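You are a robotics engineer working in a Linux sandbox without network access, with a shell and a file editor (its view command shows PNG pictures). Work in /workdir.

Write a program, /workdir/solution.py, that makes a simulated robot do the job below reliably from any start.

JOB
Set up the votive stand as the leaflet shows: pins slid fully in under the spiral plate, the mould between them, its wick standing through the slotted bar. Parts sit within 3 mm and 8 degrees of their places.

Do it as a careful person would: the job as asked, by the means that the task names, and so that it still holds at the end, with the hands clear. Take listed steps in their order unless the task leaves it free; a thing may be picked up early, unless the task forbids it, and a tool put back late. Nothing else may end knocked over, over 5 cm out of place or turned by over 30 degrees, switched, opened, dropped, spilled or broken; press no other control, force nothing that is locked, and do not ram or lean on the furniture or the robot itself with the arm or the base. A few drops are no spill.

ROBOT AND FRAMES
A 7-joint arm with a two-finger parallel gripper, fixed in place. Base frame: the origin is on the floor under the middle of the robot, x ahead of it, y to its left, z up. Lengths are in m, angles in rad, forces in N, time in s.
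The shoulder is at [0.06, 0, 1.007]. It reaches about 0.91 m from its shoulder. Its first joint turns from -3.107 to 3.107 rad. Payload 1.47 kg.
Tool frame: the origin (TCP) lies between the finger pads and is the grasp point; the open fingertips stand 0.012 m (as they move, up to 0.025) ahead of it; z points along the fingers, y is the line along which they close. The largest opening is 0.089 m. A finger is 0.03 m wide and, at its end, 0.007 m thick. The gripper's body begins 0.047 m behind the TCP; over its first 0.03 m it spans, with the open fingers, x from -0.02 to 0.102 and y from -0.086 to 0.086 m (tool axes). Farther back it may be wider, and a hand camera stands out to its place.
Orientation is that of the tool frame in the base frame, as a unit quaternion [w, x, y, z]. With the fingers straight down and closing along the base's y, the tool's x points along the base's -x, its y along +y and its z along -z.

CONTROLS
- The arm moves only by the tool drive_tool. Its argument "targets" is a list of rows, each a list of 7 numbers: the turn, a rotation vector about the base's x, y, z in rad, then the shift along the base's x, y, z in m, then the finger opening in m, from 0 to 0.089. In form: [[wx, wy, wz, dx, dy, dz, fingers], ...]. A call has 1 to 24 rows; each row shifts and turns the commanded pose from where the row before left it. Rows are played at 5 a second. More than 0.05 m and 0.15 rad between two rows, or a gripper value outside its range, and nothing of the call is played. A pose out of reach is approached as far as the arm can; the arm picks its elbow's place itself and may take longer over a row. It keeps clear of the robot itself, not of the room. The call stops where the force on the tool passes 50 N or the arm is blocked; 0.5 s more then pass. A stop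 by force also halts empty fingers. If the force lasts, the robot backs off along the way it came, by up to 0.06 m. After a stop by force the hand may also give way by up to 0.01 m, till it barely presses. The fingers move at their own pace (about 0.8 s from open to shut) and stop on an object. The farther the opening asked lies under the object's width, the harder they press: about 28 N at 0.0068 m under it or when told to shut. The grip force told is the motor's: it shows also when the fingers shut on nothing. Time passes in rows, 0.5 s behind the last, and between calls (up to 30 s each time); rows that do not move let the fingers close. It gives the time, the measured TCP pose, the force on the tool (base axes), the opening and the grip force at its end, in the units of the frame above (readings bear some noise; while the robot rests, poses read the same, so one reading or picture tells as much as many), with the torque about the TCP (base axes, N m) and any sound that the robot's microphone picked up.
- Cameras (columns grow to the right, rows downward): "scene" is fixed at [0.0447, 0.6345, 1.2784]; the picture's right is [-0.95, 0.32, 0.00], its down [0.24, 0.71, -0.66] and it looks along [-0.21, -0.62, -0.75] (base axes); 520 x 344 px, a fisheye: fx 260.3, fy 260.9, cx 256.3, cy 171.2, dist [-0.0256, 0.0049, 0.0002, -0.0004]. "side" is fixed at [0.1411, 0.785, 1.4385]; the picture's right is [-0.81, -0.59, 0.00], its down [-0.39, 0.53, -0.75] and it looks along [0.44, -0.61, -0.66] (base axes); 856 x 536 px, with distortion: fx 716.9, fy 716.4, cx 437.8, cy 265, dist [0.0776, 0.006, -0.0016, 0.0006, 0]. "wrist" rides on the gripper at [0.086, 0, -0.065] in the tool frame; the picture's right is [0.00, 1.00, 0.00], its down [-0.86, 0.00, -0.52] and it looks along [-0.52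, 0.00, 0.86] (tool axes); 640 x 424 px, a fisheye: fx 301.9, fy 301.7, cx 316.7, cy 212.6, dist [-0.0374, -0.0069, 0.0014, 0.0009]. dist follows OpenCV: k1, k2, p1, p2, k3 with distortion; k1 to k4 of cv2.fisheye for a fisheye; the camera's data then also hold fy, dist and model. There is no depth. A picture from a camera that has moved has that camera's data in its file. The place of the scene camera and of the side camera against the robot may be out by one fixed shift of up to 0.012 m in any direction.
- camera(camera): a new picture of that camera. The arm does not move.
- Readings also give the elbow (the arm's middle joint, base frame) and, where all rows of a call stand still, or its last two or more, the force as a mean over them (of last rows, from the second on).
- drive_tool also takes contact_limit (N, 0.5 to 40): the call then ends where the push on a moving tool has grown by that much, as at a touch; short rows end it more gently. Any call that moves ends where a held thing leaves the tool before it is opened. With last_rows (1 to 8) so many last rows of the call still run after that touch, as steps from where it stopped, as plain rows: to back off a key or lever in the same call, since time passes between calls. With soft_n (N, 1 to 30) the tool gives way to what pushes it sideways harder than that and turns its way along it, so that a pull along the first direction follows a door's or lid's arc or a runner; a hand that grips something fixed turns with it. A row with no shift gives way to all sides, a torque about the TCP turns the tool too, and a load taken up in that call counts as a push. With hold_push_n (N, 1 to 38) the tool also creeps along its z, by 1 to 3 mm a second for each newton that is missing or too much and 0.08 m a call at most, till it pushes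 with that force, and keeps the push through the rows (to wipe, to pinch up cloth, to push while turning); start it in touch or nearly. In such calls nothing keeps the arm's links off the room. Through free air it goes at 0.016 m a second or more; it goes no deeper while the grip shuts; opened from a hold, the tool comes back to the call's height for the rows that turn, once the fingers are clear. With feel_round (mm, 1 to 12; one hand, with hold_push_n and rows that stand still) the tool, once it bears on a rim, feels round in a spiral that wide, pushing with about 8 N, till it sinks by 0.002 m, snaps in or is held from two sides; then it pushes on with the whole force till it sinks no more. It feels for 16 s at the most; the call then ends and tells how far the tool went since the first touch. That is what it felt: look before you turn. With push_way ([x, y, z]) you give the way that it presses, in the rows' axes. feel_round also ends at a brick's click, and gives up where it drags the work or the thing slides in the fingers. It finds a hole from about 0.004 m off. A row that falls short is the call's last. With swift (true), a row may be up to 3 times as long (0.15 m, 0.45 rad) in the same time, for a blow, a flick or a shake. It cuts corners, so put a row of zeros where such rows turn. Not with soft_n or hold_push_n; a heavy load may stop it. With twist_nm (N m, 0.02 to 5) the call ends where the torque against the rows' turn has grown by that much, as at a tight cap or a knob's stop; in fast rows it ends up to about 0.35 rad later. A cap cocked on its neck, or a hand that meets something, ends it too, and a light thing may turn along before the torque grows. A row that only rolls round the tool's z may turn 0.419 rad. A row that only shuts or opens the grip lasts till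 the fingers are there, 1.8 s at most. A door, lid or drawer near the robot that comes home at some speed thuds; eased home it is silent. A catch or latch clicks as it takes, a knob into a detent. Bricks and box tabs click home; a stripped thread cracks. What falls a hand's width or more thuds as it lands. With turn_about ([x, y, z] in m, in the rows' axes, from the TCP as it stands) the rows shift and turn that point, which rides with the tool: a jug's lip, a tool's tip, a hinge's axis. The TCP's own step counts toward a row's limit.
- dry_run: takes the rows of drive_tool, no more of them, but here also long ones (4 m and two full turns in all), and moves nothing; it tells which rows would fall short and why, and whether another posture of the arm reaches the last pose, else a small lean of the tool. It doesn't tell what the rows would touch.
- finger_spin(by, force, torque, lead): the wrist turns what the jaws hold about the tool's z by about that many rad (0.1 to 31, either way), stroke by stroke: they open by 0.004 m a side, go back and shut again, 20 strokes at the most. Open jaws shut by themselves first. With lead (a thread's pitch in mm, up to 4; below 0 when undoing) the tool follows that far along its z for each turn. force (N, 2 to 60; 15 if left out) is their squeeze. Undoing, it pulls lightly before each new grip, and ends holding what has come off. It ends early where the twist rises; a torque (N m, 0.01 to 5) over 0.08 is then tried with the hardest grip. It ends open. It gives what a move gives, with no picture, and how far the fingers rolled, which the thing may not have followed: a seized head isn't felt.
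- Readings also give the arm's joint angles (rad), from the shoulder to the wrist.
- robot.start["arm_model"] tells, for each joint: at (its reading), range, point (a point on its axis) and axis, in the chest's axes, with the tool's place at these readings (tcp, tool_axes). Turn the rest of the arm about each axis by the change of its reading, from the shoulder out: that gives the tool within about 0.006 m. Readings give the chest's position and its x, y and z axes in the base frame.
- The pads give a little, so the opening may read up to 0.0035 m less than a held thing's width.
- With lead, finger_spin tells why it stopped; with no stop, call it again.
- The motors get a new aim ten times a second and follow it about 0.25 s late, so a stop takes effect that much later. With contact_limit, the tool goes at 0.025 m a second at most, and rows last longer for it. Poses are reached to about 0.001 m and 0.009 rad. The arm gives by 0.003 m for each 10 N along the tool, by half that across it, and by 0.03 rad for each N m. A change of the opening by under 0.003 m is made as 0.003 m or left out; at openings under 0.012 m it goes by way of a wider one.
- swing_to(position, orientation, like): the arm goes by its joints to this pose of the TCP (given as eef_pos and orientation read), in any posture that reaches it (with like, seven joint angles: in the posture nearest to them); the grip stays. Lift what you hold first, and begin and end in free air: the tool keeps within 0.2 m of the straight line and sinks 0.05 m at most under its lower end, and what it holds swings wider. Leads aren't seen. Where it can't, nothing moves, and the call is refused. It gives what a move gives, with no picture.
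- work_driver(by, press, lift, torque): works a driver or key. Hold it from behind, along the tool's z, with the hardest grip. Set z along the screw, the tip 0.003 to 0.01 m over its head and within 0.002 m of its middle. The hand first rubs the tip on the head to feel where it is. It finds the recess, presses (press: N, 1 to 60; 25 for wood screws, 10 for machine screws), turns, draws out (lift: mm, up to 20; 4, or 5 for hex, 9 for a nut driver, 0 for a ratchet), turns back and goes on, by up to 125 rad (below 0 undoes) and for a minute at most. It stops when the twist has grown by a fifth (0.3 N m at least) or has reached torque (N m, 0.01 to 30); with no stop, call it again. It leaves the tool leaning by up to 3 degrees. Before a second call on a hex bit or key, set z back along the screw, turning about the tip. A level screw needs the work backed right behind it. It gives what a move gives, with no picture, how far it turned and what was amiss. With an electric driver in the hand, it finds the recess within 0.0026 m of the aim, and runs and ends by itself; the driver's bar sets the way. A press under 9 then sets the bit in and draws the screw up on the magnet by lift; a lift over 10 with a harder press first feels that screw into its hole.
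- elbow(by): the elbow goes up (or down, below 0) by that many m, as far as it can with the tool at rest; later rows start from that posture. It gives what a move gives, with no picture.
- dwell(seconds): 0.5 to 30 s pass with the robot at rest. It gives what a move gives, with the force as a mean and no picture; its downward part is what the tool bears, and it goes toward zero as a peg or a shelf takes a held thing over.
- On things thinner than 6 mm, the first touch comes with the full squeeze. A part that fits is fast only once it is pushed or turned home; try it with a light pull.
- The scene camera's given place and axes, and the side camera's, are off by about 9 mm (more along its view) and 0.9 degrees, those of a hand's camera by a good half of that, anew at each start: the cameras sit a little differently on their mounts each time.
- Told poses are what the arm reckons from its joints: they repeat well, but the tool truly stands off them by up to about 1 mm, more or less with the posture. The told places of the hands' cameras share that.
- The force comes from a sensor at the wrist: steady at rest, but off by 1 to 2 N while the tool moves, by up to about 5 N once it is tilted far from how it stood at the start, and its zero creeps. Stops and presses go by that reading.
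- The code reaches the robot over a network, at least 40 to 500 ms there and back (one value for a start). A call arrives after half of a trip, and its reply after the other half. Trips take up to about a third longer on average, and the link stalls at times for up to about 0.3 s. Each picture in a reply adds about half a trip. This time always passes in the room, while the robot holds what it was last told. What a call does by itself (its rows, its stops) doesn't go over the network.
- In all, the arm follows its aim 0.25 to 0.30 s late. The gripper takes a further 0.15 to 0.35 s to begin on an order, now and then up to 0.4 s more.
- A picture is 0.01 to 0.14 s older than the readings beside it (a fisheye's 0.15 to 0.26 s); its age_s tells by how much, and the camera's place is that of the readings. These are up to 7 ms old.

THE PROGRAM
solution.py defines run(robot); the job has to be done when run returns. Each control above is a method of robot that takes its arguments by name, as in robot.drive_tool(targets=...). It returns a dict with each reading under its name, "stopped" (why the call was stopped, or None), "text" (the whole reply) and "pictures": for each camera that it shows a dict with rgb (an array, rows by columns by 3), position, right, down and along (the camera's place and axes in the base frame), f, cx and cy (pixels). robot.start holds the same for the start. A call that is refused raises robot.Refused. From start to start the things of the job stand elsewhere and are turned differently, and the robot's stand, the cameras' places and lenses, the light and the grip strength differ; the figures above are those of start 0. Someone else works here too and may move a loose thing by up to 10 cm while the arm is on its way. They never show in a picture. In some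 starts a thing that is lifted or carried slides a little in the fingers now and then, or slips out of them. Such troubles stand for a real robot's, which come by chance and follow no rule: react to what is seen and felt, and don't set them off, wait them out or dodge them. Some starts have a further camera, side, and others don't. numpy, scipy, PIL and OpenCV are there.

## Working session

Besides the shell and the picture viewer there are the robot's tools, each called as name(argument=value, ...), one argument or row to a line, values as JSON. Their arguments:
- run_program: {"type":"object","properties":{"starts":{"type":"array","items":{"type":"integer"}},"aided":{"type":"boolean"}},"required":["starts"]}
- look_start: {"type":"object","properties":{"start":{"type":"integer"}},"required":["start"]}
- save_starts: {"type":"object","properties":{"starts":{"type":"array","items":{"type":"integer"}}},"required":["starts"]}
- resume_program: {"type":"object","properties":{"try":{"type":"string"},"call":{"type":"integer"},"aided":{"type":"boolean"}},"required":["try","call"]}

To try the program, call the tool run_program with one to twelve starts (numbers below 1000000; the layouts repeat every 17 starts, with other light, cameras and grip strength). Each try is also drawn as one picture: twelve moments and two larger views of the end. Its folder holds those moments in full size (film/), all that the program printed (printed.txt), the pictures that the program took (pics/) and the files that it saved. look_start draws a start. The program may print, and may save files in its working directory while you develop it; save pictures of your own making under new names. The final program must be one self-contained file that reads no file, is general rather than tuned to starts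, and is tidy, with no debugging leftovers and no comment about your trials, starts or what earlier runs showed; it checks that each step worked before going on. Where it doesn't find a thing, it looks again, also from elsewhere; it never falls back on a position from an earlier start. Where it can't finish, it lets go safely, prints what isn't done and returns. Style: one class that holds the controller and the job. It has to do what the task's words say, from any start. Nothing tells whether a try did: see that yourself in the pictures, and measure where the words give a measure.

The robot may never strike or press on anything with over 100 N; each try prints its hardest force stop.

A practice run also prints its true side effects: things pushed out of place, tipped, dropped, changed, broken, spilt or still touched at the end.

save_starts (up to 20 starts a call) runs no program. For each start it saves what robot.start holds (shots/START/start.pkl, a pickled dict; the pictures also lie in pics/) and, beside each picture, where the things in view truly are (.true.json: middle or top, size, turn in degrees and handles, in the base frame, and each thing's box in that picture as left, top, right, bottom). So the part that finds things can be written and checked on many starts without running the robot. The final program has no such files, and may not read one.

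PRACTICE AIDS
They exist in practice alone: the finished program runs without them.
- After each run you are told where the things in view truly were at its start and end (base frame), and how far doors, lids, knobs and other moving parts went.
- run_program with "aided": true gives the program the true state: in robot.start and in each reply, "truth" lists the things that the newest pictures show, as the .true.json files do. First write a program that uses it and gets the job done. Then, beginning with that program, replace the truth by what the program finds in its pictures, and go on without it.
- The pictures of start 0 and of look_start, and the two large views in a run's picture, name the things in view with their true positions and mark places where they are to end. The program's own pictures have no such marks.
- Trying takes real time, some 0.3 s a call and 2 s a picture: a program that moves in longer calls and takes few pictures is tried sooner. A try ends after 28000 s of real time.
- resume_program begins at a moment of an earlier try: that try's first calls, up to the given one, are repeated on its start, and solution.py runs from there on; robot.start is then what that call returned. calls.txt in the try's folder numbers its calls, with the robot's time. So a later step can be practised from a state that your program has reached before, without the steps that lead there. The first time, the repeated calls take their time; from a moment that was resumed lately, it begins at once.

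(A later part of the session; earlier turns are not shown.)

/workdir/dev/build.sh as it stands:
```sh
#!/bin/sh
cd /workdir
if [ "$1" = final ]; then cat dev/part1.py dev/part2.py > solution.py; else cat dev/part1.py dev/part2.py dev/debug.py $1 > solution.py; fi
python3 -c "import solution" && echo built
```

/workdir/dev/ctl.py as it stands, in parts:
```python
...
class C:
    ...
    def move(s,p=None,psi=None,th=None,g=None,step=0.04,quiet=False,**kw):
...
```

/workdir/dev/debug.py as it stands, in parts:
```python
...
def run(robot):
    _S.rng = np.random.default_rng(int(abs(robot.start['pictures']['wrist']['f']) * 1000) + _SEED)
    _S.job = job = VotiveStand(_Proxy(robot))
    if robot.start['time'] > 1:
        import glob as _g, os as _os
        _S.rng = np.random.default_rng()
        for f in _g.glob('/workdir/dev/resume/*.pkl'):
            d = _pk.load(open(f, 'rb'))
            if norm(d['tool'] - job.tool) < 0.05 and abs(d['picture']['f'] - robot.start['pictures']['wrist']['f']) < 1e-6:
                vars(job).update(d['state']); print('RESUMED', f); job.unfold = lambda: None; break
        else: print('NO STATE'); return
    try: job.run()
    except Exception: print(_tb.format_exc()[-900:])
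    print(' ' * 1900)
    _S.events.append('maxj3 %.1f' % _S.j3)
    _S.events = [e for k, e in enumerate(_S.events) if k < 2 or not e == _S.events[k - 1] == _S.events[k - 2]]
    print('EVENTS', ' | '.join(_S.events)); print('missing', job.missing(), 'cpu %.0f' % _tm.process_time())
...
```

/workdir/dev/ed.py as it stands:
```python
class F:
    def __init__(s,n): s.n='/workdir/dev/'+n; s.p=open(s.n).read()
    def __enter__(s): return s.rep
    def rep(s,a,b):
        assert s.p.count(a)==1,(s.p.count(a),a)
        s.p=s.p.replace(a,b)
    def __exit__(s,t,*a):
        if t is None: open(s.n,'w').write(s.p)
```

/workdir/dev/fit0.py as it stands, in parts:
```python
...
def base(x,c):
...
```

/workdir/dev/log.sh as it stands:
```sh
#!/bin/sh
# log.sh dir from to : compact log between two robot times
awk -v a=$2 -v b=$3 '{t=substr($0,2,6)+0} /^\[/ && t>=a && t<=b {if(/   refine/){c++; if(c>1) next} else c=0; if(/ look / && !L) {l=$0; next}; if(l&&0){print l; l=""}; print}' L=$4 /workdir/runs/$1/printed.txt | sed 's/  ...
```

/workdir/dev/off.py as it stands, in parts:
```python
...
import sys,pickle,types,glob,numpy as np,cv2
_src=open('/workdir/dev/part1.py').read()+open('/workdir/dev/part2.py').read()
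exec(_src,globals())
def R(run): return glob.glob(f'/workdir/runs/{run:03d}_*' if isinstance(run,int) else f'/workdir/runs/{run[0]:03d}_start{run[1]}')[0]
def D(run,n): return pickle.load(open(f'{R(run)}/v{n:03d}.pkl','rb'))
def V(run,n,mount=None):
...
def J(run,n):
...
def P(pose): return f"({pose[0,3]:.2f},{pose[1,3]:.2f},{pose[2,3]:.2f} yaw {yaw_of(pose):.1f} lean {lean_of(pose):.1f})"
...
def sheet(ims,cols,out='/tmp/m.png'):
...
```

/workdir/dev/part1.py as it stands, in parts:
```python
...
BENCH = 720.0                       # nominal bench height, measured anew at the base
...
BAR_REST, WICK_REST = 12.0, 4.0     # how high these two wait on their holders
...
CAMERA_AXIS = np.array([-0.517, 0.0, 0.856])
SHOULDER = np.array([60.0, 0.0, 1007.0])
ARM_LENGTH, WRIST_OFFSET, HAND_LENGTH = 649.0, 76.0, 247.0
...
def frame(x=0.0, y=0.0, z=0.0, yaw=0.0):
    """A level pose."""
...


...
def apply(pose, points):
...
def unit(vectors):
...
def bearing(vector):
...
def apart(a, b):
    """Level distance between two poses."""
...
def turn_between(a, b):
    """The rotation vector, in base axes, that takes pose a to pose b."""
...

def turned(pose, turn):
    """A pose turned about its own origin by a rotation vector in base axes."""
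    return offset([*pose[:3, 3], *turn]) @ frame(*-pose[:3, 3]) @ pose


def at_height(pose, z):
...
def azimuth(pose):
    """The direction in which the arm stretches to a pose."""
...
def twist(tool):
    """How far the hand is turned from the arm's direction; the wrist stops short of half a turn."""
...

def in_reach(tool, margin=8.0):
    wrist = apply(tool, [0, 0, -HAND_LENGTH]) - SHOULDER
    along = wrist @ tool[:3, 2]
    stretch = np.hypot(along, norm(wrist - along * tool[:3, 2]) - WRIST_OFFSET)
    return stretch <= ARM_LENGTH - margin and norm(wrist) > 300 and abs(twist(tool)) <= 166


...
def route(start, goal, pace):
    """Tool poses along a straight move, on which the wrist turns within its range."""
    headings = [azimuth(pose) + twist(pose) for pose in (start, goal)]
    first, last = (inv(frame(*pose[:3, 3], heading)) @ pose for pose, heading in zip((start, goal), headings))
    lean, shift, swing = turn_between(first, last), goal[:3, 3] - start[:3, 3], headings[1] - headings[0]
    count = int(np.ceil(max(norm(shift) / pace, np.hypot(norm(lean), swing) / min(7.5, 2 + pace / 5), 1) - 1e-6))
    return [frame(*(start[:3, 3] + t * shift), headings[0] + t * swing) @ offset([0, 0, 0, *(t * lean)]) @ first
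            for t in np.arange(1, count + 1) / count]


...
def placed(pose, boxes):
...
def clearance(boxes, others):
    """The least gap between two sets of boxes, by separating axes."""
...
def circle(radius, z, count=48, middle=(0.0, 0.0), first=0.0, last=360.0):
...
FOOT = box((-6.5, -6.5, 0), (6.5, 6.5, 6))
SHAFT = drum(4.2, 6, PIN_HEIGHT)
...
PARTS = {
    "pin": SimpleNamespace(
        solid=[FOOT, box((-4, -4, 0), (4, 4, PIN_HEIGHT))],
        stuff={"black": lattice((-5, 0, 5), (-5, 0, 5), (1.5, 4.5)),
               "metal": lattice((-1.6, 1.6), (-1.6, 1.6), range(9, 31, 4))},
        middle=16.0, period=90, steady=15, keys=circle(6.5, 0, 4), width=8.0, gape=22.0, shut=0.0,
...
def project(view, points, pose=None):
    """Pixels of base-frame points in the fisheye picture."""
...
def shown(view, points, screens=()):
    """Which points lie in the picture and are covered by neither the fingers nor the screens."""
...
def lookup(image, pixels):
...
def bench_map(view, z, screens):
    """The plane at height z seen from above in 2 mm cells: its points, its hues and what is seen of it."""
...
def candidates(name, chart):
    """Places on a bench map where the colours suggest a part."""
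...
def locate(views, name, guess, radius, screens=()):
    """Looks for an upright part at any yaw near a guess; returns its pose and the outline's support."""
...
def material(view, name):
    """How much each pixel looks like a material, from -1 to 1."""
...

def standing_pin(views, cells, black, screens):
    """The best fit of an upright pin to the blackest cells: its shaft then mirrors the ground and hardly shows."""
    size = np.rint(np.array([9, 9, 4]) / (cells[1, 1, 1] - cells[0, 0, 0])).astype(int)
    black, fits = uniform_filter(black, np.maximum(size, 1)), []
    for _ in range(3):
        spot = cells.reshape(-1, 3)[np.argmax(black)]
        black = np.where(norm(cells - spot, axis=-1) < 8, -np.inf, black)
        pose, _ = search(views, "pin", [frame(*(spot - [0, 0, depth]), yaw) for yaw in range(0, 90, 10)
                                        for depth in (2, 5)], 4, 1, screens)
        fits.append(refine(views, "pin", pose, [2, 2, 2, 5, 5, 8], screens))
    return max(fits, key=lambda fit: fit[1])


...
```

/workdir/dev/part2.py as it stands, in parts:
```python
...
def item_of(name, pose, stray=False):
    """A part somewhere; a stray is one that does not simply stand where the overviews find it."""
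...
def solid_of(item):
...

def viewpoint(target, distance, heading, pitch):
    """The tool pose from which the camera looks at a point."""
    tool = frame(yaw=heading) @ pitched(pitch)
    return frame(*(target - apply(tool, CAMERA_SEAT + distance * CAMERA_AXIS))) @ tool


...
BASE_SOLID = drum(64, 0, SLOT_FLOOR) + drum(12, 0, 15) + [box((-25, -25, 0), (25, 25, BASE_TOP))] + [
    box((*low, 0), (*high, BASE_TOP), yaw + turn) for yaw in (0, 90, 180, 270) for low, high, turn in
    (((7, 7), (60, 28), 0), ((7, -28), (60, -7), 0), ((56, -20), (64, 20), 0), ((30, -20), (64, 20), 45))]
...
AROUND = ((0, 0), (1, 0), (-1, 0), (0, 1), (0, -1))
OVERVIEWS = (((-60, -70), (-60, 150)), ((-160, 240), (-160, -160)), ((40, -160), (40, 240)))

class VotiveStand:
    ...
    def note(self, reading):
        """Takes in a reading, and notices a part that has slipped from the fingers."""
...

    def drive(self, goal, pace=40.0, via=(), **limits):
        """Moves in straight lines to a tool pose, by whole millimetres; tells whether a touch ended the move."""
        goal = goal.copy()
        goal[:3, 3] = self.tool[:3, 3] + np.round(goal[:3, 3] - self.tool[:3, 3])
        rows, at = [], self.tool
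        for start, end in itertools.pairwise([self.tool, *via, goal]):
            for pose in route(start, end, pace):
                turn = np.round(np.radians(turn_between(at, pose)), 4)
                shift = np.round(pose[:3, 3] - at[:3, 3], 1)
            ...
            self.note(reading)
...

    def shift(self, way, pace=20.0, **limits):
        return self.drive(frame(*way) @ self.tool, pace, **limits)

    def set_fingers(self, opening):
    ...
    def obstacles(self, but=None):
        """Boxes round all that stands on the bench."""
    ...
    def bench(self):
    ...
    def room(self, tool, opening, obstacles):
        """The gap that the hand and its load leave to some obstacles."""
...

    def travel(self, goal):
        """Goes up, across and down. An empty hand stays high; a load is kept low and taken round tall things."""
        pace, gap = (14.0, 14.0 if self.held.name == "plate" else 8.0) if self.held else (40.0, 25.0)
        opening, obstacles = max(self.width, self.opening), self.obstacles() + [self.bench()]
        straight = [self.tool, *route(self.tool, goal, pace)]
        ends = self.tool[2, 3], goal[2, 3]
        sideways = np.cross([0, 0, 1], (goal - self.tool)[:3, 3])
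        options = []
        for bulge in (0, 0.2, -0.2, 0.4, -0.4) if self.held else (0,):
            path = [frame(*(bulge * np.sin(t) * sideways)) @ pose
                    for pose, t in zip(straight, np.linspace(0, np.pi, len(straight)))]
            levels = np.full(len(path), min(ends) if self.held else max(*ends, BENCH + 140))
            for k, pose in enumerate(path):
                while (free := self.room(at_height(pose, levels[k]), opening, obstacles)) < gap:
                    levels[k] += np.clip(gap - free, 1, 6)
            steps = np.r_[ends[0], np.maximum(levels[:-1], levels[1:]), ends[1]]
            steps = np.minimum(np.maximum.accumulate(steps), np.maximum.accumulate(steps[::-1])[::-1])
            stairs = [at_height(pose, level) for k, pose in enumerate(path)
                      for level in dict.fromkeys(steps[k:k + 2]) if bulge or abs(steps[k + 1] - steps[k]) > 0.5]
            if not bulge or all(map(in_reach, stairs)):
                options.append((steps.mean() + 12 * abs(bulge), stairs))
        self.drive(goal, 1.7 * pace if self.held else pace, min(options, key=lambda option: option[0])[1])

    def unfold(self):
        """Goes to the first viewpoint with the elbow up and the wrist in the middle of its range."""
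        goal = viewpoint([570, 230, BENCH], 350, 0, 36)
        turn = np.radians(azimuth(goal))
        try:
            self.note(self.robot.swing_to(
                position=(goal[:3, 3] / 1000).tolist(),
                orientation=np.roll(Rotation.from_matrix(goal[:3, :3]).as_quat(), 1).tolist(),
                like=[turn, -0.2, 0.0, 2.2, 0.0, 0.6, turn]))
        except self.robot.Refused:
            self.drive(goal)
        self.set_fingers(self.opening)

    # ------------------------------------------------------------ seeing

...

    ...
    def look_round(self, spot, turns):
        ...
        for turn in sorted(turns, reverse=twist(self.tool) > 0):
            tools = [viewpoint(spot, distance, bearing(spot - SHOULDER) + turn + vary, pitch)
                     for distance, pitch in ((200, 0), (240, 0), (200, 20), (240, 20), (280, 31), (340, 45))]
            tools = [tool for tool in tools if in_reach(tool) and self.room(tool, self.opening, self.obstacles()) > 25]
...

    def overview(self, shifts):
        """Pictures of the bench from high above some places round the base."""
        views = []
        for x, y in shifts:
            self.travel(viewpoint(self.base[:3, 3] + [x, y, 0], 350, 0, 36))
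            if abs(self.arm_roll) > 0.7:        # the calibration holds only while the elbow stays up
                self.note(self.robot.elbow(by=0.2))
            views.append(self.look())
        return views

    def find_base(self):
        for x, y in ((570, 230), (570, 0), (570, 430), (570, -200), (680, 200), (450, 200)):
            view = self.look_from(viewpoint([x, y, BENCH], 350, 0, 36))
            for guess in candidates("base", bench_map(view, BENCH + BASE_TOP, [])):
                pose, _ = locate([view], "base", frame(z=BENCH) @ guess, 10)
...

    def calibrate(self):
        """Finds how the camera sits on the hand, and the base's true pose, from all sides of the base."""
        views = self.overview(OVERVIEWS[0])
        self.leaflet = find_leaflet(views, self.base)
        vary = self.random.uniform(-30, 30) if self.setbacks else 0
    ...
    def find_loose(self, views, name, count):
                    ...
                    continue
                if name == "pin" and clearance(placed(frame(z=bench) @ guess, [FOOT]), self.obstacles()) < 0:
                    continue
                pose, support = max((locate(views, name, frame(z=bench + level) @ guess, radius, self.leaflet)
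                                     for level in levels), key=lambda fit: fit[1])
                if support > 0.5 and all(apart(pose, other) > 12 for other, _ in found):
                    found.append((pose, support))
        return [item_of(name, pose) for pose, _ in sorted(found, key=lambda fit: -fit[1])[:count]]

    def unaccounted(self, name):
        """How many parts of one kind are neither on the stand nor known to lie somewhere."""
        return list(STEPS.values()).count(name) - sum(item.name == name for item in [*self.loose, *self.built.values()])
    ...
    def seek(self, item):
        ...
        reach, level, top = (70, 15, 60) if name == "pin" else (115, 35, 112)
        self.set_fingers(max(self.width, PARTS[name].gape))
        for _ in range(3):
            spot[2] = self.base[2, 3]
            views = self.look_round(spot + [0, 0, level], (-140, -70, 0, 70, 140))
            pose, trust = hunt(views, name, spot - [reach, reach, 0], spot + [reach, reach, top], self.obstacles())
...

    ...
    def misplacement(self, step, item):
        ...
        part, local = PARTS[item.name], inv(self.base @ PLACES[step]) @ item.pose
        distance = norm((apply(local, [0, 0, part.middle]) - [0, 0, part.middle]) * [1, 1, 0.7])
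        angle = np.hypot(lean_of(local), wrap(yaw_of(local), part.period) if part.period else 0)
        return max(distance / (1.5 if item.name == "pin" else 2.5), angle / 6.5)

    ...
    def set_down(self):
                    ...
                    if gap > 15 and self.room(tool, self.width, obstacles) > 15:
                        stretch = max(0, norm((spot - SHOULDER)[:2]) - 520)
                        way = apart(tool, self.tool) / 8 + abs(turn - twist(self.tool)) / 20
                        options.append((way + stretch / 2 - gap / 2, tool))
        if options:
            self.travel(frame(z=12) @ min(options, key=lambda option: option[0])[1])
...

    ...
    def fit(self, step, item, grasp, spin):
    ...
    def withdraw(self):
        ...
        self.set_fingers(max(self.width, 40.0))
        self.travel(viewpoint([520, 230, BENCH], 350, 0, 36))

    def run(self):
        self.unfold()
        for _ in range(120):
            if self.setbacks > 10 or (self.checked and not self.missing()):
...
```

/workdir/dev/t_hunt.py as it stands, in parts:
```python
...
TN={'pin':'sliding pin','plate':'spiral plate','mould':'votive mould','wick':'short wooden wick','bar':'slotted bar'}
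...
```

```bash
cd /workdir; dev/log.sh 015_start5 40 200 0 210 | head -70; echo ......;  dev/log.sh 015_start5 380 520 0 230 | head -50
```

```text
[ 45.8|30] refine base [2] (643.4,300.1,715.9 y-89.6 l0.0) -> (643.3,299.8,715.8 y-89.6 l0.5) support 1.00
[ 45.8|30] calibrate mount [-0.66 3.62 -4.18] [-0.58 -0.01 0.42] base (636.4,300.2,718.5 y-90.1 l0.0) (cpu 2.1)
[ 49.0|31] drive {} -> (629.6,338.4,944.9 h-72.9 p30.6 r-0.1) miss [114.8 108.2 -20. ] F [-0.3, 0.4, 0.6] w 22.0 
[ 51.7|34] drive {} -> (627.7,337.0,953.1 h-72.9 p30.5 r-0.2) miss [ 112.9 -113.2 -11.8] F [-0.1, -0.1, 0.0] w 22.0 
[ 66.4|43] survey bar(721.6,64.4,730.5 y89.8 l0.0) wick(721.4,175.1,722.5 y92.1 l0.0) mould(739.1,445.5,718.5 y58.4 l0.0) plate(494.0,115.1,718.5 y-138.4 l0.0) pin(729.9,336.9,718.5 y129.2 l0.0) pin(530.4,412.2
[ 66.4|43] plan_fitting first pin place (636.4,262.4,759.5 h89.9 p10.0 r0.0) 
[ 66.4|43] TAKE pin (729.9,336.9,718.5 y129.2 l0.0) tool (725.0,332.9,756.5 h39.2 p10.0 r0.0)
[ 74.3|44] set_fingers 22.0 -> 22.0 force 0.1 F [-0.6, -0.1, 0.7] 
[ 78.0|45] drive {} -> (720.7,331.4,966.1 h38.4 p10.5 r0.2) miss [ -4.3 -1.5 156.5] F [-0.3, 0.1, 0.1] w 22.0 
[ 79.1|47] refine pin [14] (728.9,335.9,718.5 y129.2 l0.0) -> (729.1,336.3,718.5 y128.9 l0.0) support 0.92
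[ 83.9|50] refine pin [15] (729.1,336.3,718.5 y128.9 l0.0) -> (728.8,336.5,718.5 y130.0 l0.0) support 1.00
[ 86.7|52] settle miss [ 0.14 -0.38 0.26] turn [ 0.06 -0.11 -0.01] 
[ 89.2|53] drive {'contact_limit': 4} -> (723.9,332.5,756.6 h40.0 p10.1 r0.0) miss [-0.1 0.5 0.1] F [-0.4, -0.4, 0.2] w 22.0 
[ 90.7|54] set_fingers 0.0 -> 8.0 force 27.7 F [-0.3, -0.3, 0.2] 
[ 92.2|55] INJECT pin
[ 92.2|55] !! the pin slipped from the fingers
[ 93.2|56] set_fingers 29.6 -> 29.6 force 0.0 F [-0.3, -0.4, 0.2] 
[ 97.1|57] drive {} -> (729.1,318.8,957.7 h49.7 p15.3 r-0.1) miss [-11.1 78.4 0.2] F [-0.2, 0.3, 0.4] w 29.6 
[ 100.1|60] drive {} -> (729.3,318.7,959.2 h48.9 p15.4 r-0.1) miss [ 18.7 -9. 119.1] F [-0.2, -0.1, 0.5] w 29.6 
[ 102.4|63] drive {} -> (729.2,320.2,958.7 h47.8 p15.3 r-0.1) miss [ 71.1 -83.1 1.2] F [-0.1, -0.1, 0.0] w 29.6 
[ 103.5|65] HUNT pin [16, 17, 18] [659.0, 267.0, 718.0] [799.0, 407.0, 778.0] -> (728.4,336.1,712.3 y43.6 l1.7) trust 0.88 err [-1.8 -1.3 -7.7] tilt 0 cpu 3
[ 108.3|66] drive {} -> (727.9,319.4,965.9 h47.1 p15.4 r-0.7) miss [213.1 89.2 1. ] F [-0.3, -0.2, 0.0] w 29.6 
[ 110.5|69] drive {} -> (727.1,320.3,965.9 h46.6 p15.4 r-0.6) miss [ 212.3 -129.9 1. ] F [-0.3, -0.4, 0.3] w 29.6 
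[ 115.7|72] drive {} -> (726.2,322.9,966.4 h46.8 p15.5 r-0.7) miss [ 311.4 -217.3 1.5] F [-0.6, -0.3, 0.2] w 29.6 
[ 118.0|75] drive {} -> (725.7,322.0,966.0 h46.1 p15.4 r-0.7) miss [310.9 181.8 1.1] F [-0.4, -0.1, 0.4] w 29.6 
[ 127.5|78] drive {} -> (726.2,321.2,966.3 h46.3 p15.4 r-0.6) miss [111.4 181. 1.4] F [-0.6, 0.1, 0.1] w 29.6 
[ 129.7|81] drive {} -> (725.2,325.7,967.2 h45.2 p15.3 r-0.7) miss [ 110.4 -214.5 2.3] F [-0.6, -0.2, 0.3] w 29.6 
[ 130.8|83] HUNT bar [19, 20, 21, 22, 23, 24] [346.0, -80.0, 718.0] [896.0, 660.0, 750.0] -> (720.5,25.5,730.0 y-94.4 l17.1) trust 1.01 err [ -1.5 -40.6 -1.7] tilt 0 cpu 8
[ 152.4|84] set_fingers 29.6 -> 29.6 force 0.1 F [-0.4, -0.2, 0.3] 
[ 155.3|85] drive {} -> (714.0,118.2,967.5 h114.5 p4.9 r-0.3) miss [ 7.3 83.1 106.8] F [-0.1, 0.0, 0.4] w 29.6 
[ 157.8|88] drive {} -> (719.2,99.7,968.5 h104.0 p3.6 r-0.8) miss [ -6.6 58.7 107.8] F [-0.1, 0.0, 0.0] w 29.6 
[ 160.6|91] drive {} -> (726.7,80.7,969.6 h78.3 p2.7 r-1.0) miss [-11.2 55.6 108.9] F [-0.2, 0.1, 0.2] w 29.6 
[ 163.3|94] drive {} -> (728.5,72.1,970.8 h60.2 p2.0 r-1.4) miss [ 1.5 63.8 110.1] F [-0.1, 0.0, 0.2] w 29.6 
[ 167.2|98] drive {} -> (730.3,63.6,971.5 h30.7 p1.2 r-1.7) miss [ 22.7 50.8 110.8] F [0.4, -0.3, -0.1] w 29.6 
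[ 168.4|100] HUNT bar [25, 26, 27, 28, 29] [605.0, -91.0, 718.0] [835.0, 139.0, 830.0] -> (723.0,65.0,733.3 y-90.2 l13.5) trust 1.31 err [ 0.1 -0.1 1.7] tilt 0 cpu 7
[ 168.4|100] survey pin(728.4,336.1,712.3 y43.6 l1.7) wick(628.4,708.0,722.5 y-86.6 l0.0) mould(738.9,445.5,718.5 y90.0 l0.0) plate(494.1,115.5,718.5 y131.9 l0.0) pin(442.4,337.2,718.5 y145.7 l0.0) pin(530.0,41
[ 168.4|100] plan_fitting first pin place (636.4,262.4,759.5 h89.9 p10.0 r0.0) 
[ 168.4|100] TAKE pin (728.4,336.1,712.3 y43.6 l1.7) stray tool (723.2,330.8,750.1 h43.5 p11.6 r-0.3)
[ 177.0|101] set_fingers 22.0 -> 21.6 force 0.0 F [-0.1, -0.3, 0.3] 
[ 178.1|102] drive {} -> (730.2,121.9,973.3 h33.6 p3.4 r-1.6) miss [ 6.8 -208.7 169.3] F [-0.1, 0.0, 0.4] w 21.6 
[ 179.3|104] refine pin [30] (728.4,336.1,712.3 y43.6 l1.7) -> (728.8,338.8,713.5 y43.4 l1.5) support 0.88
[ 180.6|105] drive {} -> (732.1,131.8,963.8 h34.0 p3.3 r-1.6) miss [ 8.5 -201.8 182.6] F [-0.1, 0.0, 0.2] w 21.6 
[ 181.7|107] refine pin [31] (728.8,338.8,713.5 y43.4 l1.5) -> (728.7,338.8,713.5 y43.2 l1.6) support 0.90
[ 184.1|109] drive {} -> (734.2,147.9,950.8 h34.5 p3.3 r-1.6) miss [ 11.2 -185.9 173.9] F [-0.3, -0.1, 0.0] w 21.6 
[ 186.4|111] drive {} -> (736.8,170.4,931.4 h35.5 p3.9 r-1.7) miss [ 13.6 -163.5 154.6] F [-0.1, 0.2, 0.3] w 21.6 
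[ 187.3|112] drive {} -> (736.8,170.4,931.3 h35.5 p3.9 r-1.7) miss [ 13. -163. 153.9] F [-0.2, 0.1, 0.3] w 21.6 
[ 188.6|113] drive {} -> (737.3,185.5,918.5 h36.4 p3.9 r-1.7) miss [ 13.5 -147.9 141.2] F [0.0, 0.0, 0.1] w 21.6 
[ 189.8|114] drive {} -> (738.3,199.8,905.2 h36.9 p4.4 r-1.7) miss [ 15. -133.7 127.7] F [-0.3, -0.1, 0.3] w 21.6 
[ 191.1|115] drive {} -> (738.8,214.7,893.0 h37.4 p4.9 r-1.7) miss [ 15.5 -119.1 115.8] F [-0.3, -0.5, 0.2] w 21.6 
[ 192.3|116] drive {} -> (739.2,228.8,879.1 h38.4 p5.4 r-1.8) miss [ 15.4 -104.9 102.1] F [0.0, -0.2, 0.4] w 21.6 
[ 193.6|117] drive {} -> (738.8,243.7,866.6 h39.3 p5.9 r-1.3) miss [ 15.6 -90.1 89.5] F [-0.3, -0.2, 0.2] w 21.6 
[ 195.1|118] drive {} -> (738.0,265.5,845.9 h39.7 p6.3 r-1.4) miss [ 14.2 -68.2 68.3] F [-0.5, -0.3, 0.1] w 21.6 
[ 196.2|119] drive {} -> (737.7,273.1,838.9 h40.4 p6.9 r-1.2) miss [ 14.7 -60.4 62. ] F [-0.3, -0.1, -0.1] w 21.6 
[ 197.5|120] drive {} -> (736.2,287.2,825.7 h40.7 p7.4 r-1.3) miss [ 12.5 -46.9 48.8] F [-0.2, 0.0, 0.2] w 21.6 
[ 198.6|121] drive {} -> (736.0,294.1,818.3 h41.3 p7.9 r-0.8) miss [ 12.8 -39.1 41.6] F [-0.3, -0.5, 0.5] w 21.6 
[ 198.6|121] !! the arm does not get to its goal
[ 199.6|122] set_fingers 22.0 -> 21.6 force 0.1 F [-0.3, -0.4, 0.5] 
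......
[ 381.1|232] drive {'contact_limit': 2.5} -> (594.2,299.9,760.1 h0.3 p-0.1 r0.5) miss [-0.1 -0.1 4. ] stopped in row 12 F [-0.5, -0.3, 0.7] w 8.0 
[ 381.1|232] feel_in True over 0.00 
[ 383.1|233] INJECT pin
[ 383.1|233] !! the pin slipped from the fingers
[ 384.2|234] set_fingers 29.6 -> 29.6 force 0.0 F [-0.6, -0.5, 0.2] 
[ 409.5|249] HUNT pin [60, 61, 62, 63, 64] [532.0, 230.0, 718.0] [672.0, 370.0, 778.0] -> (602.7,299.8,722.8 y0.7 l1.5) trust 0.75 err [-0.7 -0.2 -0.2] tilt 0 cpu 5
[ 409.5|249] plan_fitting third pin place (597.9,300.3,760.2 h-0.1 p0.0 r0.0) 
[ 409.5|249] TAKE pin (602.7,299.8,722.8 y0.7 l1.5) stray tool (594.7,299.8,761.3 h0.7 p1.5 r0.2)
[ 416.2|250] set_fingers 22.0 -> 21.6 force 0.1 F [-0.9, -0.2, 0.2] 
[ 424.4|254] refine pin [65] (602.7,299.8,722.8 y0.7 l1.5) -> (602.8,299.9,723.1 y0.9 l1.4) support 0.83
[ 426.8|257] refine pin [66] (602.8,299.9,723.1 y0.9 l1.4) -> (603.0,299.8,723.2 y0.9 l1.6) support 0.96
[ 427.9|258] settle miss [-0.12 0.33 0.39] turn [ 0.37 -0.24 0.31] 
[ 430.1|259] drive {'contact_limit': 4} -> (595.0,299.0,761.8 h1.2 p1.7 r-1.1) miss [ 0.1 -0.3 0. ] F [-0.7, -0.4, 0.5] w 21.6 
[ 431.6|260] set_fingers 0.0 -> 8.0 force 27.4 F [-0.5, -0.4, 0.4] 
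[ 433.8|263] refine pin [67] (603.1,299.8,732.3 y0.9 l1.8) -> (602.9,299.9,732.3 y-0.2 l1.6) support 0.71
[ 436.9|266] refine pin [68] (601.0,300.5,734.5 y-0.2 l0.2) -> (601.3,300.6,734.4 y-1.0 l0.5) support 0.81
[ 439.7|269] settle miss [-0.29 0.15 -0.38] turn [0.45 0.02 0.07] 
[ 442.6|270] drive {'contact_limit': 2.5} -> (593.5,299.6,761.9 h2.2 p0.9 r-0.4) miss [0.2 0.2 5.6] stopped in row 11 F [-0.7, -0.4, 0.6] w 8.0 
[ 442.6|270] feel_in True over 1.62 
[ 446.0|271] drive {'contact_limit': 3} -> (598.2,298.9,761.9 h2.2 p0.9 r-0.4) miss [-4.3 -0.7 0. ] stopped in row 14 F [-1.5, -0.4, 0.2] w 8.0 
[ 447.7|272] set_fingers 22.0 -> 21.6 force 0.0 F [-0.5, -0.5, 0.2] 
[ 449.3|273] fit third pin 
[ 466.7|282] refine pin [69, 70, 71] (636.4,268.7,721.5 y-90.1 l0.0) -> (636.6,268.1,721.6 y-90.1 l0.0) support 0.80
[ 466.7|282] inspect first pin:0.47 second pin:0.52 third pin:0.24 
[ 476.9|288] survey bar(723.0,65.0,733.3 y-90.2 l13.5) wick(720.6,175.2,722.5 y-83.9 l0.0) mould(738.5,445.8,718.5 y45.0 l0.0) plate(493.5,115.2,718.5 y-138.4 l0.0) pin(712.0,42.9,718.5 y97.1 l0.0) (cpu 2.5)
[ 476.9|288] plan_fitting fourth pin NONE 
[ 476.9|288] !! there is no room to take the pin
[ 495.5|300] survey bar(723.0,65.0,733.3 y-90.2 l13.5) wick(720.9,174.8,722.5 y-84.8 l0.0) mould(738.6,445.9,718.5 y45.0 l0.0) plate(493.5,115.0,718.5 y-138.4 l0.0) pin(443.2,336.9,718.5 y-120.8 l0.0) (cpu 8.4)
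[ 495.5|300] plan_fitting fourth pin place (636.5,338.7,760.2 h-90.1 p0.0 r0.0) 
[ 495.5|300] TAKE pin (443.2,336.9,718.5 y-120.8 l0.0) tool (446.8,342.9,757.2 h-120.8 p0.0 r0.0)
[ 503.0|301] set_fingers 22.0 -> 21.6 force 0.0 F [-1.0, 0.0, 0.6] 
[ 509.2|304] refine pin [78] (444.2,337.9,718.5 y-120.8 l0.0) -> (443.7,337.5,718.5 y-124.9 l0.0) support 1.00
[ 511.6|307] refine pin [79] (443.7,337.5,718.5 y-124.9 l0.0) -> (443.5,337.2,718.5 y-125.5 l0.0) support 1.00
[ 513.6|309] settle miss [ 0.35 -0.11 0.38] turn [-0.4 -0.47 -0.02] 
[ 515.9|310] drive {'contact_limit': 4} -> (447.5,343.0,756.3 h-125.5 p0.1 r-0.6) miss [-0.2 0. -0.9] F [-0.7, 0.1, 0.5] w 21.6 
[ 517.4|311] set_fingers 0.0 -> 8.0 force 28.0 F [-0.5, 0.0, 0.6] 
[ 519.6|314] refine pin [80] (443.7,336.9,727.9 y-125.5 l0.6) -> (444.0,337.3,727.9 y-125.6 l0.8) support 0.94
```

```bash
cd /workdir; cat > /tmp/a.py <<'E'
import sys; sys.path.insert(0,'/workdir/dev')
from off import *
vs=[V((15,5),n) for n in (72,73)]; j=J((15,5),73)
ims=[]
for v in vs:
    im=np.ascontiguousarray(v.rgb[:,:,::-1])
    for g in candidates('pin',bench_map(v,723.5,j.leaflet)):
        p,s=locate(vs,'pin',frame(z=718.5)@g,6,j.leaflet); print(P(g),P(p),round(s,2))
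        cv2.circle(im,tuple(np.round(project(v,apply(g,[[0,0,723]]))[0]).astype(int).tolist()),8,(0,0,255),1)
    cv2.circle(im,tuple(np.round(project(v,np.array([[443,337,722.]]))[0]).astype(int).tolist()),12,(0,255,0),1)
    ims.append(im)
sheet(ims,2)
E
python3 /tmp/a.py
```

```text
(715.00,62.00,0.00 yaw 90.0 lean 0.0) (722.13,66.70,718.50 yaw 176.5 lean 0.0) 0.43
(720.00,173.00,0.00 yaw 90.0 lean 0.0) (725.72,169.55,718.50 yaw 145.8 lean 0.0) 0.41
(638.00,268.00,0.00 yaw 90.0 lean 0.0) (638.36,263.56,718.50 yaw -179.6 lean 0.0) 0.5
(605.00,301.00,0.00 yaw 90.0 lean 0.0) (605.07,296.21,718.50 yaw 178.4 lean 0.0) 0.52
(715.00,49.00,0.00 yaw 90.0 lean 0.0) (711.86,42.99,718.50 yaw 97.7 lean 0.0) 0.53
(720.00,103.00,0.00 yaw 180.0 lean 0.0) (721.81,100.86,718.50 yaw -101.8 lean 0.0) 0.53
(603.00,298.00,0.00 yaw 180.0 lean 0.0) (605.15,296.43,718.50 yaw -89.1 lean 0.0) 0.54
```

View /tmp/m.png

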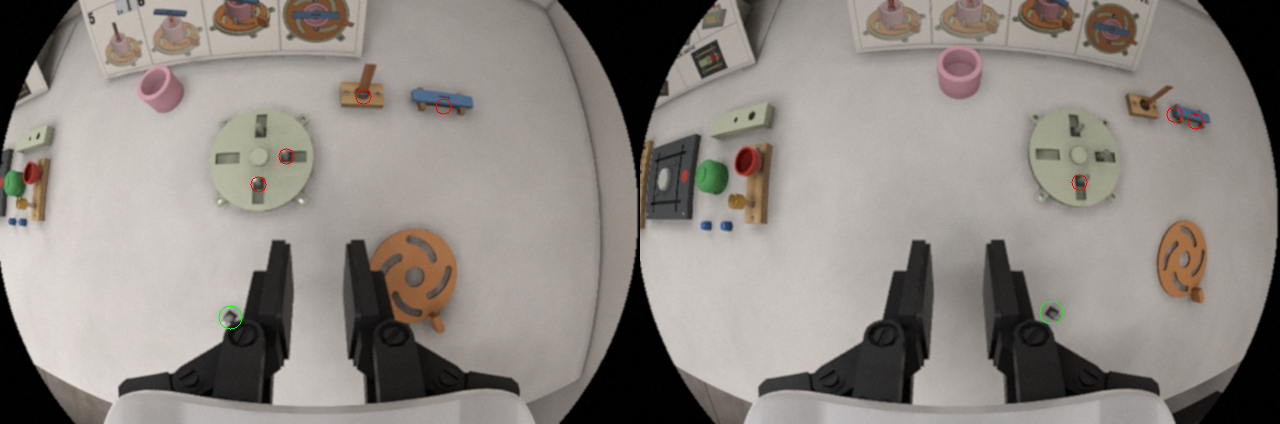

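```bash
cd /workdir; cat > /tmp/a.py <<'E'
import sys,os,re; sys.path.insert(0,'/workdir/dev')
from t_hunt import *
import collections
st=collections.defaultdict(list)
for run in [(14,0),(14,3),(15,1),(15,4),(15,5),(13,2),(12,0)]:
    ns=sorted(int(f[1:4]) for f in os.listdir(R(run)) if re.match(r'v\d+\.pkl',f))
    ov=[n for n in ns if n>9 and abs(D(run,n)['tool'][2,3]-965)<4 and abs(D(run,n)['tool'][2,0]-0.588)<0.02]
    prs=[(a,a+1) for a in ov if a+1 in ov and a-1 not in ov]
    for a,b in prs[::2]:
        vs=[V(run,a),V(run,b)]; j=J(run,b); tr=[t for v in vs for t in v.d['truth'] or []]
        if not tr: continue
        for name in filter(lambda n:n not in [i.name for i in j.built.values()] or n=='pin',PARTS):
            charts, levels, radius = {"pin": ([5], [0], 6), "plate": ([5], [0], 10), "mould": ([25], [0], 10),"wick": ([11, 42], [WICK_REST, 0], 28), "bar": ([12], [BAR_REST, 0], 12)}[name]
            seen=[]
            for v,c in itertools.product(vs,charts):
                for g in candidates(name,bench_map(v,j.base[2,3]+c,j.leaflet)):
                    if apart(g,j.base)>400 or any(apart(g,p)<15 for p,_ in seen): continue
                    if name=='pin' and apart(g,j.base)<66: continue
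                    p,s=max((locate(vs,name,frame(z=j.base[2,3]+l)@g,radius,j.leaflet) for l in levels),key=lambda f:f[1])
                    ok=min([norm(1000*np.array(t['centre'][:2])-p[:2,3]) for t in tr if t['name']==TN[name]] or [99])<9
                    if s>0.5: seen.append((p,s))
                    st[name,ok].append(round(s,2))
for k in sorted(st): print(k,len(st[k]),sorted(st[k])[:12] if k[1] else sorted(st[k])[::-1][:12])
E
python3 /tmp/a.py
```

```text
('bar', np.True_) 32 [np.float64(0.82), np.float64(0.91), np.float64(0.91), np.float64(0.91), np.float64(0.91), np.float64(0.91), np.float64(0.92), np.float64(0.92), np.float64(0.93), np.float64(0.93), np.float64(0.94), np.float64(0.94)]
('mould', np.True_) 24 [np.float64(0.91), np.float64(0.97), np.float64(0.97), np.float64(0.97), np.float64(0.97), np.float64(0.97), np.float64(0.99), np.float64(0.99), np.float64(0.99), np.float64(0.99), np.float64(1.0), np.float64(1.0)]
('pin', np.False_) 125 [np.float64(0.69), np.float64(0.67), np.float64(0.65), np.float64(0.64), np.float64(0.63), np.float64(0.62), np.float64(0.61), np.float64(0.61), np.float64(0.61), np.float64(0.6), np.float64(0.59), np.float64(0.59)]
('pin', np.True_) 46 [np.float64(0.7), np.float64(0.73), np.float64(0.77), np.float64(0.77), np.float64(0.79), np.float64(0.81), np.float64(0.81), np.float64(0.83), np.float64(0.83), np.float64(0.83), np.float64(0.84), np.float64(0.84)]
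('plate', np.False_) 3 [np.float64(0.93), np.float64(0.93), np.float64(0.92)]
('plate', np.True_) 17 [np.float64(0.91), np.float64(0.91), np.float64(0.91), np.float64(0.92), np.float64(0.93), np.float64(0.93), np.float64(0.93), np.float64(0.94), np.float64(0.94), np.float64(0.94), np.float64(0.95), np.float64(0.95)]
('wick', np.False_) 131 [np.float64(0.81), np.float64(0.81), np.float64(0.75), np.float64(0.75), np.float64(0.73), np.float64(0.73), np.float64(0.73), np.float64(0.72), np.float64(0.71), np.float64(0.7), np.float64(0.69), np.float64(0.68)]
('wick', np.True_) 54 [np.float64(0.35), np.float64(0.87), np.float64(0.98), np.float64(0.98), np.float64(0.98), np.float64(0.98), np.float64(0.98), np.float64(0.98), np.float64(0.98), np.float64(0.98), np.float64(0.99), np.float64(0.99)]
```

```bash
cd /workdir; python3 - <<'E'
s=open('/tmp/a.py').read()
s=s.replace("st[name,ok].append(round(s,2))","""stuff,pts=next(iter(PARTS[name].stuff.items())); pts=apply(p,pts)
                    vals=np.concatenate([lookup(material(v,stuff),project(v,pts))[shown(v,pts,placed(p,SHAFT) if name=='pin' else [])] for v in vs]+[[0]])
                    gap=clearance(placed(p,PARTS[name].solid),[b for b in j.obstacles()] if name!='pin' else j.leaflet+sum(j.fixtures.values(),[])+[b for i in j.loose if i.name!='pin' for b in solid_of(i)]+placed(j.base,BASE_SOLID))
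                    st[name,bool(ok)].append((round(float(s),2),round(float(vals.mean()),2),round(gap),round(p[0,3]-j.base[0,3]),round(p[1,3]-j.base[1,3])))""")
s=s.replace("sorted(st[k])[:12] if k[1] else sorted(st[k])[::-1][:12]","sorted(st[k],key=lambda t:t[0]+t[1]/2,reverse=not k[1])[:10]")
open('/tmp/a.py','w').write(s)
E
python3 /tmp/a.py
```

```text
('bar', True) 32 [(0.82, 0.74, -7, 85, -235), (0.91, 0.74, -7, 85, -235), (0.91, 0.76, -7, 85, -235), (0.91, 0.76, -7, 85, -236), (0.94, 0.71, 89, 85, -243), (0.95, 0.7, -7, 85, -243), (0.95, 0.7, -7, 85, -243), (0.91, 0.78, 93, 85, -235), (0.96, 0.69, -7, 85, -243), (0.92, 0.78, -7, 85, -236)]
('mould', True) 24 [(0.99, 0.14, -8, 102, 145), (0.97, 0.18, -7, 118, 185), (0.99, 0.17, -6, 118, 185), (0.97, 0.24, -6, 102, 146), (0.91, 0.37, -6, 80, 112), (1.0, 0.19, -6, 117, 109), (1.0, 0.19, -6, 118, 185), (1.0, 0.2, 43, 117, 109), (1.0, 0.2, -6, 116, 109), (1.0, 0.2, -6, 116, 109)]
('pin', False) 125 [(0.69, 0.59, -10, 77, -267), (0.63, 0.67, -10, 77, -267), (0.67, 0.59, 64, 76, -268), (0.62, 0.69, -10, 77, -267), (0.64, 0.61, -6, 77, -267), (0.65, 0.58, -10, 77, -267), (0.61, 0.65, -12, 87, -200), (0.61, 0.63, -10, 77, -268), (0.58, 0.68, 55, 77, -208), (0.6, 0.63, -11, 87, -200)]
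('pin', True) 46 [(0.73, 0.9, 112, -193, 36), (0.7, 0.97, 47, -49, 120), (0.77, 0.99, 56, -112, 78), (0.77, 1.0, 47, -49, 120), (0.81, 0.93, 79, -78, 151), (0.79, 1.01, 105, -49, 176), (0.83, 0.94, 75, -134, 109), (0.85, 0.9, 22, 93, 36), (0.86, 0.9, 79, -78, 151), (0.84, 0.96, 80, -106, 112)]
('plate', False) 3 [(0.93, 1.0, -10, -128, -141), (0.93, 0.99, 77, -166, -136), (0.92, 1.0, -10, -166, -136)]
('plate', True) 17 [(0.91, 0.99, -10, -145, -186), (0.91, 1.0, 60, -129, -142), (0.91, 1.0, 55, -160, -102), (0.92, 1.0, -10, -160, -102), (0.95, 0.95, -10, -143, -185), (0.93, 0.99, 92, -145, -186), (0.93, 0.99, -10, -145, -186), (0.94, 0.99, -10, -136, -99), (0.93, 1.01, -10, -167, -136), (0.94, 1.0, -10, -129, -142)]
('wick', False) 131 [(0.81, -0.46, 93, -131, -122), (0.71, -0.26, -5, -36, 8), (0.73, -0.3, -5, -36, 8), (0.81, -0.52, -5, -132, -121), (0.75, -0.4, -5, -36, 7), (0.69, -0.29, -5, -36, 8), (0.7, -0.38, -5, -36, 8), (0.73, -0.44, -5, -131, -121), (0.55, -0.15, -8, 15, -27), (0.34, 0.15, -1, -81, -197)]
('wick', True) 54 [(0.35, -0.01, -2, -78, -209), (0.99, 0.0, -8, 84, -125), (0.99, -0.0, -8, 84, -125), (0.99, 0.04, -8, 85, -125), (0.99, 0.04, -8, 85, -125), (1.0, 0.05, 57, 85, -125), (0.99, 0.07, -8, 85, -125), (1.0, 0.06, 57, 85, -125), (0.99, 0.08, -8, 85, -125), (0.87, 0.35, -11, 0, 0)]
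```

```bash
cd /workdir; cat > /tmp/e.py <<'E'
import sys; sys.path.insert(0,'/workdir/dev')
from ed import F
with F('part1.py') as rep:
    rep('''def in_reach(tool, margin=8.0):
    wrist = apply(tool, [0, 0, -HAND_LENGTH]) - SHOULDER
    along = wrist @ tool[:3, 2]
    stretch = np.hypot(along, norm(wrist - along * tool[:3, 2]) - WRIST_OFFSET)
    return stretch <= ARM_LENGTH - margin and norm(wrist) > 300 and abs(twist(tool)) <= 166
''','''def stretch(tool):
    """How long the arm has to be for a tool pose."""
    wrist = apply(tool, [0, 0, -HAND_LENGTH]) - SHOULDER
    along = wrist @ tool[:3, 2]
    return np.hypot(along, norm(wrist - along * tool[:3, 2]) - WRIST_OFFSET)


def in_reach(tool, margin=8.0):
    """Whether the arm can take a pose without swinging its elbow out to the right, where the wall is."""
    leftward = frame(yaw=azimuth(tool))[:3, 1] @ tool[:3, 2]
    return 250 < stretch(tool) <= ARM_LENGTH - margin and abs(twist(tool)) <= 166 and leftward < 0.56


def drawn_in(tool):
    """A pose brought as far towards the shoulder as the arm's length demands."""
    back = unit((SHOULDER - tool[:3, 3]) * [1, 1, 0])
    for _ in range(100):
        if stretch(tool) > ARM_LENGTH - 8:
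            return drawn_in(frame(*(4 * back)) @ tool)
    return tool
''')
    rep('''    back = unit((SHOULDER - tool[:3, 3]) * [1, 1, 0])
    for _ in range(100):
        if stretch(tool) > ARM_LENGTH - 8:
            return drawn_in(frame(*(4 * back)) @ tool)
    return tool
''','''    while stretch(tool) > ARM_LENGTH - 8 and norm((SHOULDER - tool[:3, 3])[:2]) > 300:
        tool = frame(*(4 * unit((SHOULDER - tool[:3, 3])[:2]))) @ tool
    return tool
''')
    rep('''def standing_pin(''','''def likeness(views, name, pose):
    """How much the pictures show a part's main material where a pose puts it, from -1 to 1."""
    stuff, points = next(iter(PARTS[name].stuff.items()))
    points, screens = apply(pose, points), placed(pose, SHAFT) if name == "pin" else []
    return np.mean(np.concatenate([[0]] + [lookup(material(view, stuff), project(view, points))[
        shown(view, points, screens)] for view in views]))


def standing_pin(''')
with F('part2.py') as rep:
    a=open('/workdir/dev/part2.py').read()
    rep(a[a.index('    def drive(self'):a.index('    def shift(self')],'''    def follow(self, poses, **limits):
        """Plays tool poses that lie a row apart; returns why the arm stopped before their end, if it did."""
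        for first in range(0, len(poses), 24):
            rows, at = [], self.tool
            for pose in poses[first:first + 24]:
                turn = np.round(np.radians(turn_between(at, pose)), 4)
                shift = np.round(pose[:3, 3] - at[:3, 3], 1)
                rows.append([*turn.tolist(), *(shift / 1000).tolist(), self.opening / 1000])
                at = turned(frame(*shift) @ at, np.degrees(turn))
            reading = self.robot.drive_tool(targets=rows, **limits)
            self.note(reading)
            if reading["stopped"] or distance(self.tool, at) > 9:
                return reading["stopped"] or "fell short"
        return None

    def drive(self, goal, pace=40.0, via=(), **limits):
        """Moves in straight lines to a tool pose, by whole millimetres; tells whether a touch ended the move.

        Where the arm is held up otherwise, it backs off along the way it came.
        """
        goal = frame(*(np.round(goal[:3, 3] - self.tool[:3, 3]) - (goal - self.tool)[:3, 3])) @ goal
        poses = [pose for start, end in itertools.pairwise([self.tool, *via, goal]) for pose in route(start, end, pace)]
        start, stopped = self.tool, self.follow(poses, **limits)
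        if stopped and not limits:
            passed = [start, *poses[:np.argmin([distance(self.tool, pose) for pose in poses])]]
            self.follow(route(self.tool, passed[-1], pace) + passed[-2:-7:-1])
            raise RuntimeError(f"the arm {stopped}")
        return bool(stopped)

''')
    rep(a[a.index('    def travel(self'):a.index('    # ------------------------------------------------------------ seeing')],'''    def travel(self, goal):
        """Goes up, across and down. An empty hand stays high; a load is kept low and taken round tall things."""
        pace, gap = (14.0, 14.0 if self.held.name == "plate" else 8.0) if self.held else (36.0, 25.0)
        opening, obstacles = max(self.width, self.opening), self.obstacles() + [self.bench()]
        straight = [self.tool, *route(self.tool, goal, pace)]
        ends = self.tool[2, 3], goal[2, 3]
        sideways = np.cross([0, 0, 1], (goal - self.tool)[:3, 3])
        options = []
        for bulge in (0, 0.2, -0.2, 0.4, -0.4) if self.held else (0,):
            path = [frame(*(bulge * np.sin(t) * sideways)) @ pose
                    for pose, t in zip(straight, np.linspace(0, np.pi, len(straight)))]
            levels = np.full(len(path), min(ends) if self.held else max(min(ends), BENCH + 140))
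            for k, pose in enumerate(path):
                while (free := self.room(drawn_in(at_height(pose, levels[k])), opening, obstacles)) < gap:
                    levels[k] += np.clip(gap - free, 1, 6)
            steps = np.r_[ends[0], np.maximum(levels[:-1], levels[1:]), ends[1]]
            steps = np.minimum(np.maximum.accumulate(steps), np.maximum.accumulate(steps[::-1])[::-1])
            stairs = [at_height(pose, level) for k, pose in enumerate(path) for level in dict.fromkeys(steps[k:k + 2])
                      if bulge or not self.held or abs(steps[k + 1] - steps[k]) > 0.5]
            if not bulge or all(map(in_reach, stairs)):
                options.append((steps.mean() + 12 * abs(bulge), [drawn_in(pose) for pose in stairs]))
        self.drive(goal, 1.7 * pace if self.held else 40.0, min(options, key=lambda option: option[0])[1])

    def unfold(self, goal):
        """Swings to a high pose with the elbow up and the wrist in the middle of its range."""
        turn = np.radians(azimuth(goal))
        try:
            self.note(self.robot.swing_to(
                position=(goal[:3, 3] / 1000).tolist(),
                orientation=np.roll(Rotation.from_matrix(goal[:3, :3]).as_quat(), 1).tolist(),
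                like=[turn, 0.0, 0.0, 2.2, 0.0, 0.6, turn]))
        except self.robot.Refused:
            self.drive(goal)

''')
    rep('''    def overview(self, shifts):
        """Pictures of the bench from high above some places round the base."""
        views = []
        for x, y in shifts:
            self.travel(viewpoint(self.base[:3, 3] + [x, y, 0], 350, 0, 36))
            if abs(self.arm_roll) > 0.7:        # the calibration holds only while the elbow stays up
                self.note(self.robot.elbow(by=0.2))
''','''    def overview(self, shifts, pitch=20):
        """Pictures of the bench from high above some places round the base."""
        views = []
        for x, y in shifts:
            self.travel(drawn_in(viewpoint(self.base[:3, 3] + [x, y, 0], 350, 0, pitch)))
            if abs(self.arm_roll) > 0.7:        # the calibration holds best while the elbow stays up
                self.unfold(self.tool)
''')
    rep('''OVERVIEWS = (((-60, -70), (-60, 150)), ((-160, 240), (-160, -160)), ((40, -160), (40, 240)))''',
        '''OVERVIEWS = (((-100, -70), (-100, 150)), ((-180, 250), (-180, -170)), ((-20, -170), (-20, 40), (-20, 250)))
HOME = viewpoint([570, 230, BENCH], 350, 0, 36)''')
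    rep('''        views = self.overview(OVERVIEWS[0])
        self.leaflet''','''        views = self.overview(((-60, -70), (-60, 150)), 36)
        self.leaflet''')
    rep('''    def find_base(self):
        for x, y''','''    def find_base(self):
        self.unfold(HOME)
        self.set_fingers(self.opening)
        for x, y''')
    rep('''                if name == "pin" and clearance(placed(frame(z=bench) @ guess, [FOOT]), self.obstacles()) < 0:
                    continue
                pose, support = max((locate(views, name, frame(z=bench + level) @ guess, radius, self.leaflet)
                                     for level in levels), key=lambda fit: fit[1])
                if support > 0.5 and all(apart(pose, other) > 12 for other, _ in found):
                    found.append((pose, support))
''','''                pose, support = max((locate(views, name, frame(z=bench + level) @ guess, radius, self.leaflet)
                                     for level in levels), key=lambda fit: fit[1])
                if name == "pin" and clearance(solid_of(item_of(name, pose)), self.obstacles()) < -2:
                    continue
                if support > 0.5 and all(apart(pose, other) > 12 for other, _ in found):
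                    found.append((pose, support + likeness(views, name, pose) / 2))
        found = [fit for fit in found if fit[1] > 0.8]
''')
    rep('''        self.set_fingers(max(self.width, PARTS[name].gape))
        for _ in range(3):''','''        self.set_fingers(max(self.width, PARTS[name].gape))
        if abs(self.arm_roll) > 1.6:
            self.overview(OVERVIEWS[0][:1])
        for _ in range(3):''')
    rep('''                        stretch = max(0, norm((spot - SHOULDER)[:2]) - 520)
                        way = apart(tool, self.tool) / 8 + abs(turn - twist(self.tool)) / 20
                        options.append((way + stretch / 2 - gap / 2, tool))
''','''                        remote = max(0, norm((spot - SHOULDER)[:2]) - 520)
                        way = apart(tool, self.tool) / 8 + abs(turn - twist(self.tool)) / 20
                        options.append((way + remote / 2 - gap / 2 + 3 * self.setbacks * self.random.random(), tool))
''')
    rep('''        self.travel(viewpoint([520, 230, BENCH], 350, 0, 36))

    def run(self):
        self.unfold()
''','''        self.travel(HOME)

    def run(self):
''')
with F('part1.py') as rep:
    rep('''def turned(pose, turn):''','''def distance(a, b):
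    """How far two poses differ, a degree counting as a millimetre."""
    return np.hypot(norm((a - b)[:3, 3]), norm(turn_between(a, b)))


def turned(pose, turn):''')
with F('part2.py') as rep:
    rep('def viewpoint(target, distance, heading, pitch):','def viewpoint(target, away, heading, pitch):')
    rep('CAMERA_SEAT + distance * CAMERA_AXIS','CAMERA_SEAT + away * CAMERA_AXIS')
    rep('''viewpoint(spot, distance, bearing(spot - SHOULDER) + turn + vary, pitch)
                     for distance, pitch in''','''viewpoint(spot, away, bearing(spot - SHOULDER) + turn + vary, pitch)
                     for away, pitch in''')
    rep('''        distance = norm((apply(local''','''        shift = norm((apply(local''')
    rep('''max(distance / (1.5''','''max(shift / (1.5''')
with F('debug.py') as rep:
    rep("print('RESUMED', f); job.unfold = lambda: None; break","print('RESUMED', f); break")
E
python3 /tmp/e.py; dev/build.sh
```

```text
built
```

```bash
cd /workdir; cat > /tmp/e.py <<'E'
import sys; sys.path.insert(0,'/workdir/dev')
from ed import F
with F('part1.py') as rep:
    rep('min(7.5, 2 + pace / 5)','min(7.0, 2 + pace / 5)')
with F('part2.py') as rep:
    rep('''        self.unfold(HOME)
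        self.set_fingers(self.opening)
''','''        if self.base is None:
            self.unfold(HOME)
            self.set_fingers(self.opening)
''')
    rep('''        if stopped and not limits:
            passed''','''        if stopped == "fell short" or (stopped and not limits):
            passed''')
E
python3 /tmp/e.py; dev/build.sh
```

```text
built
```

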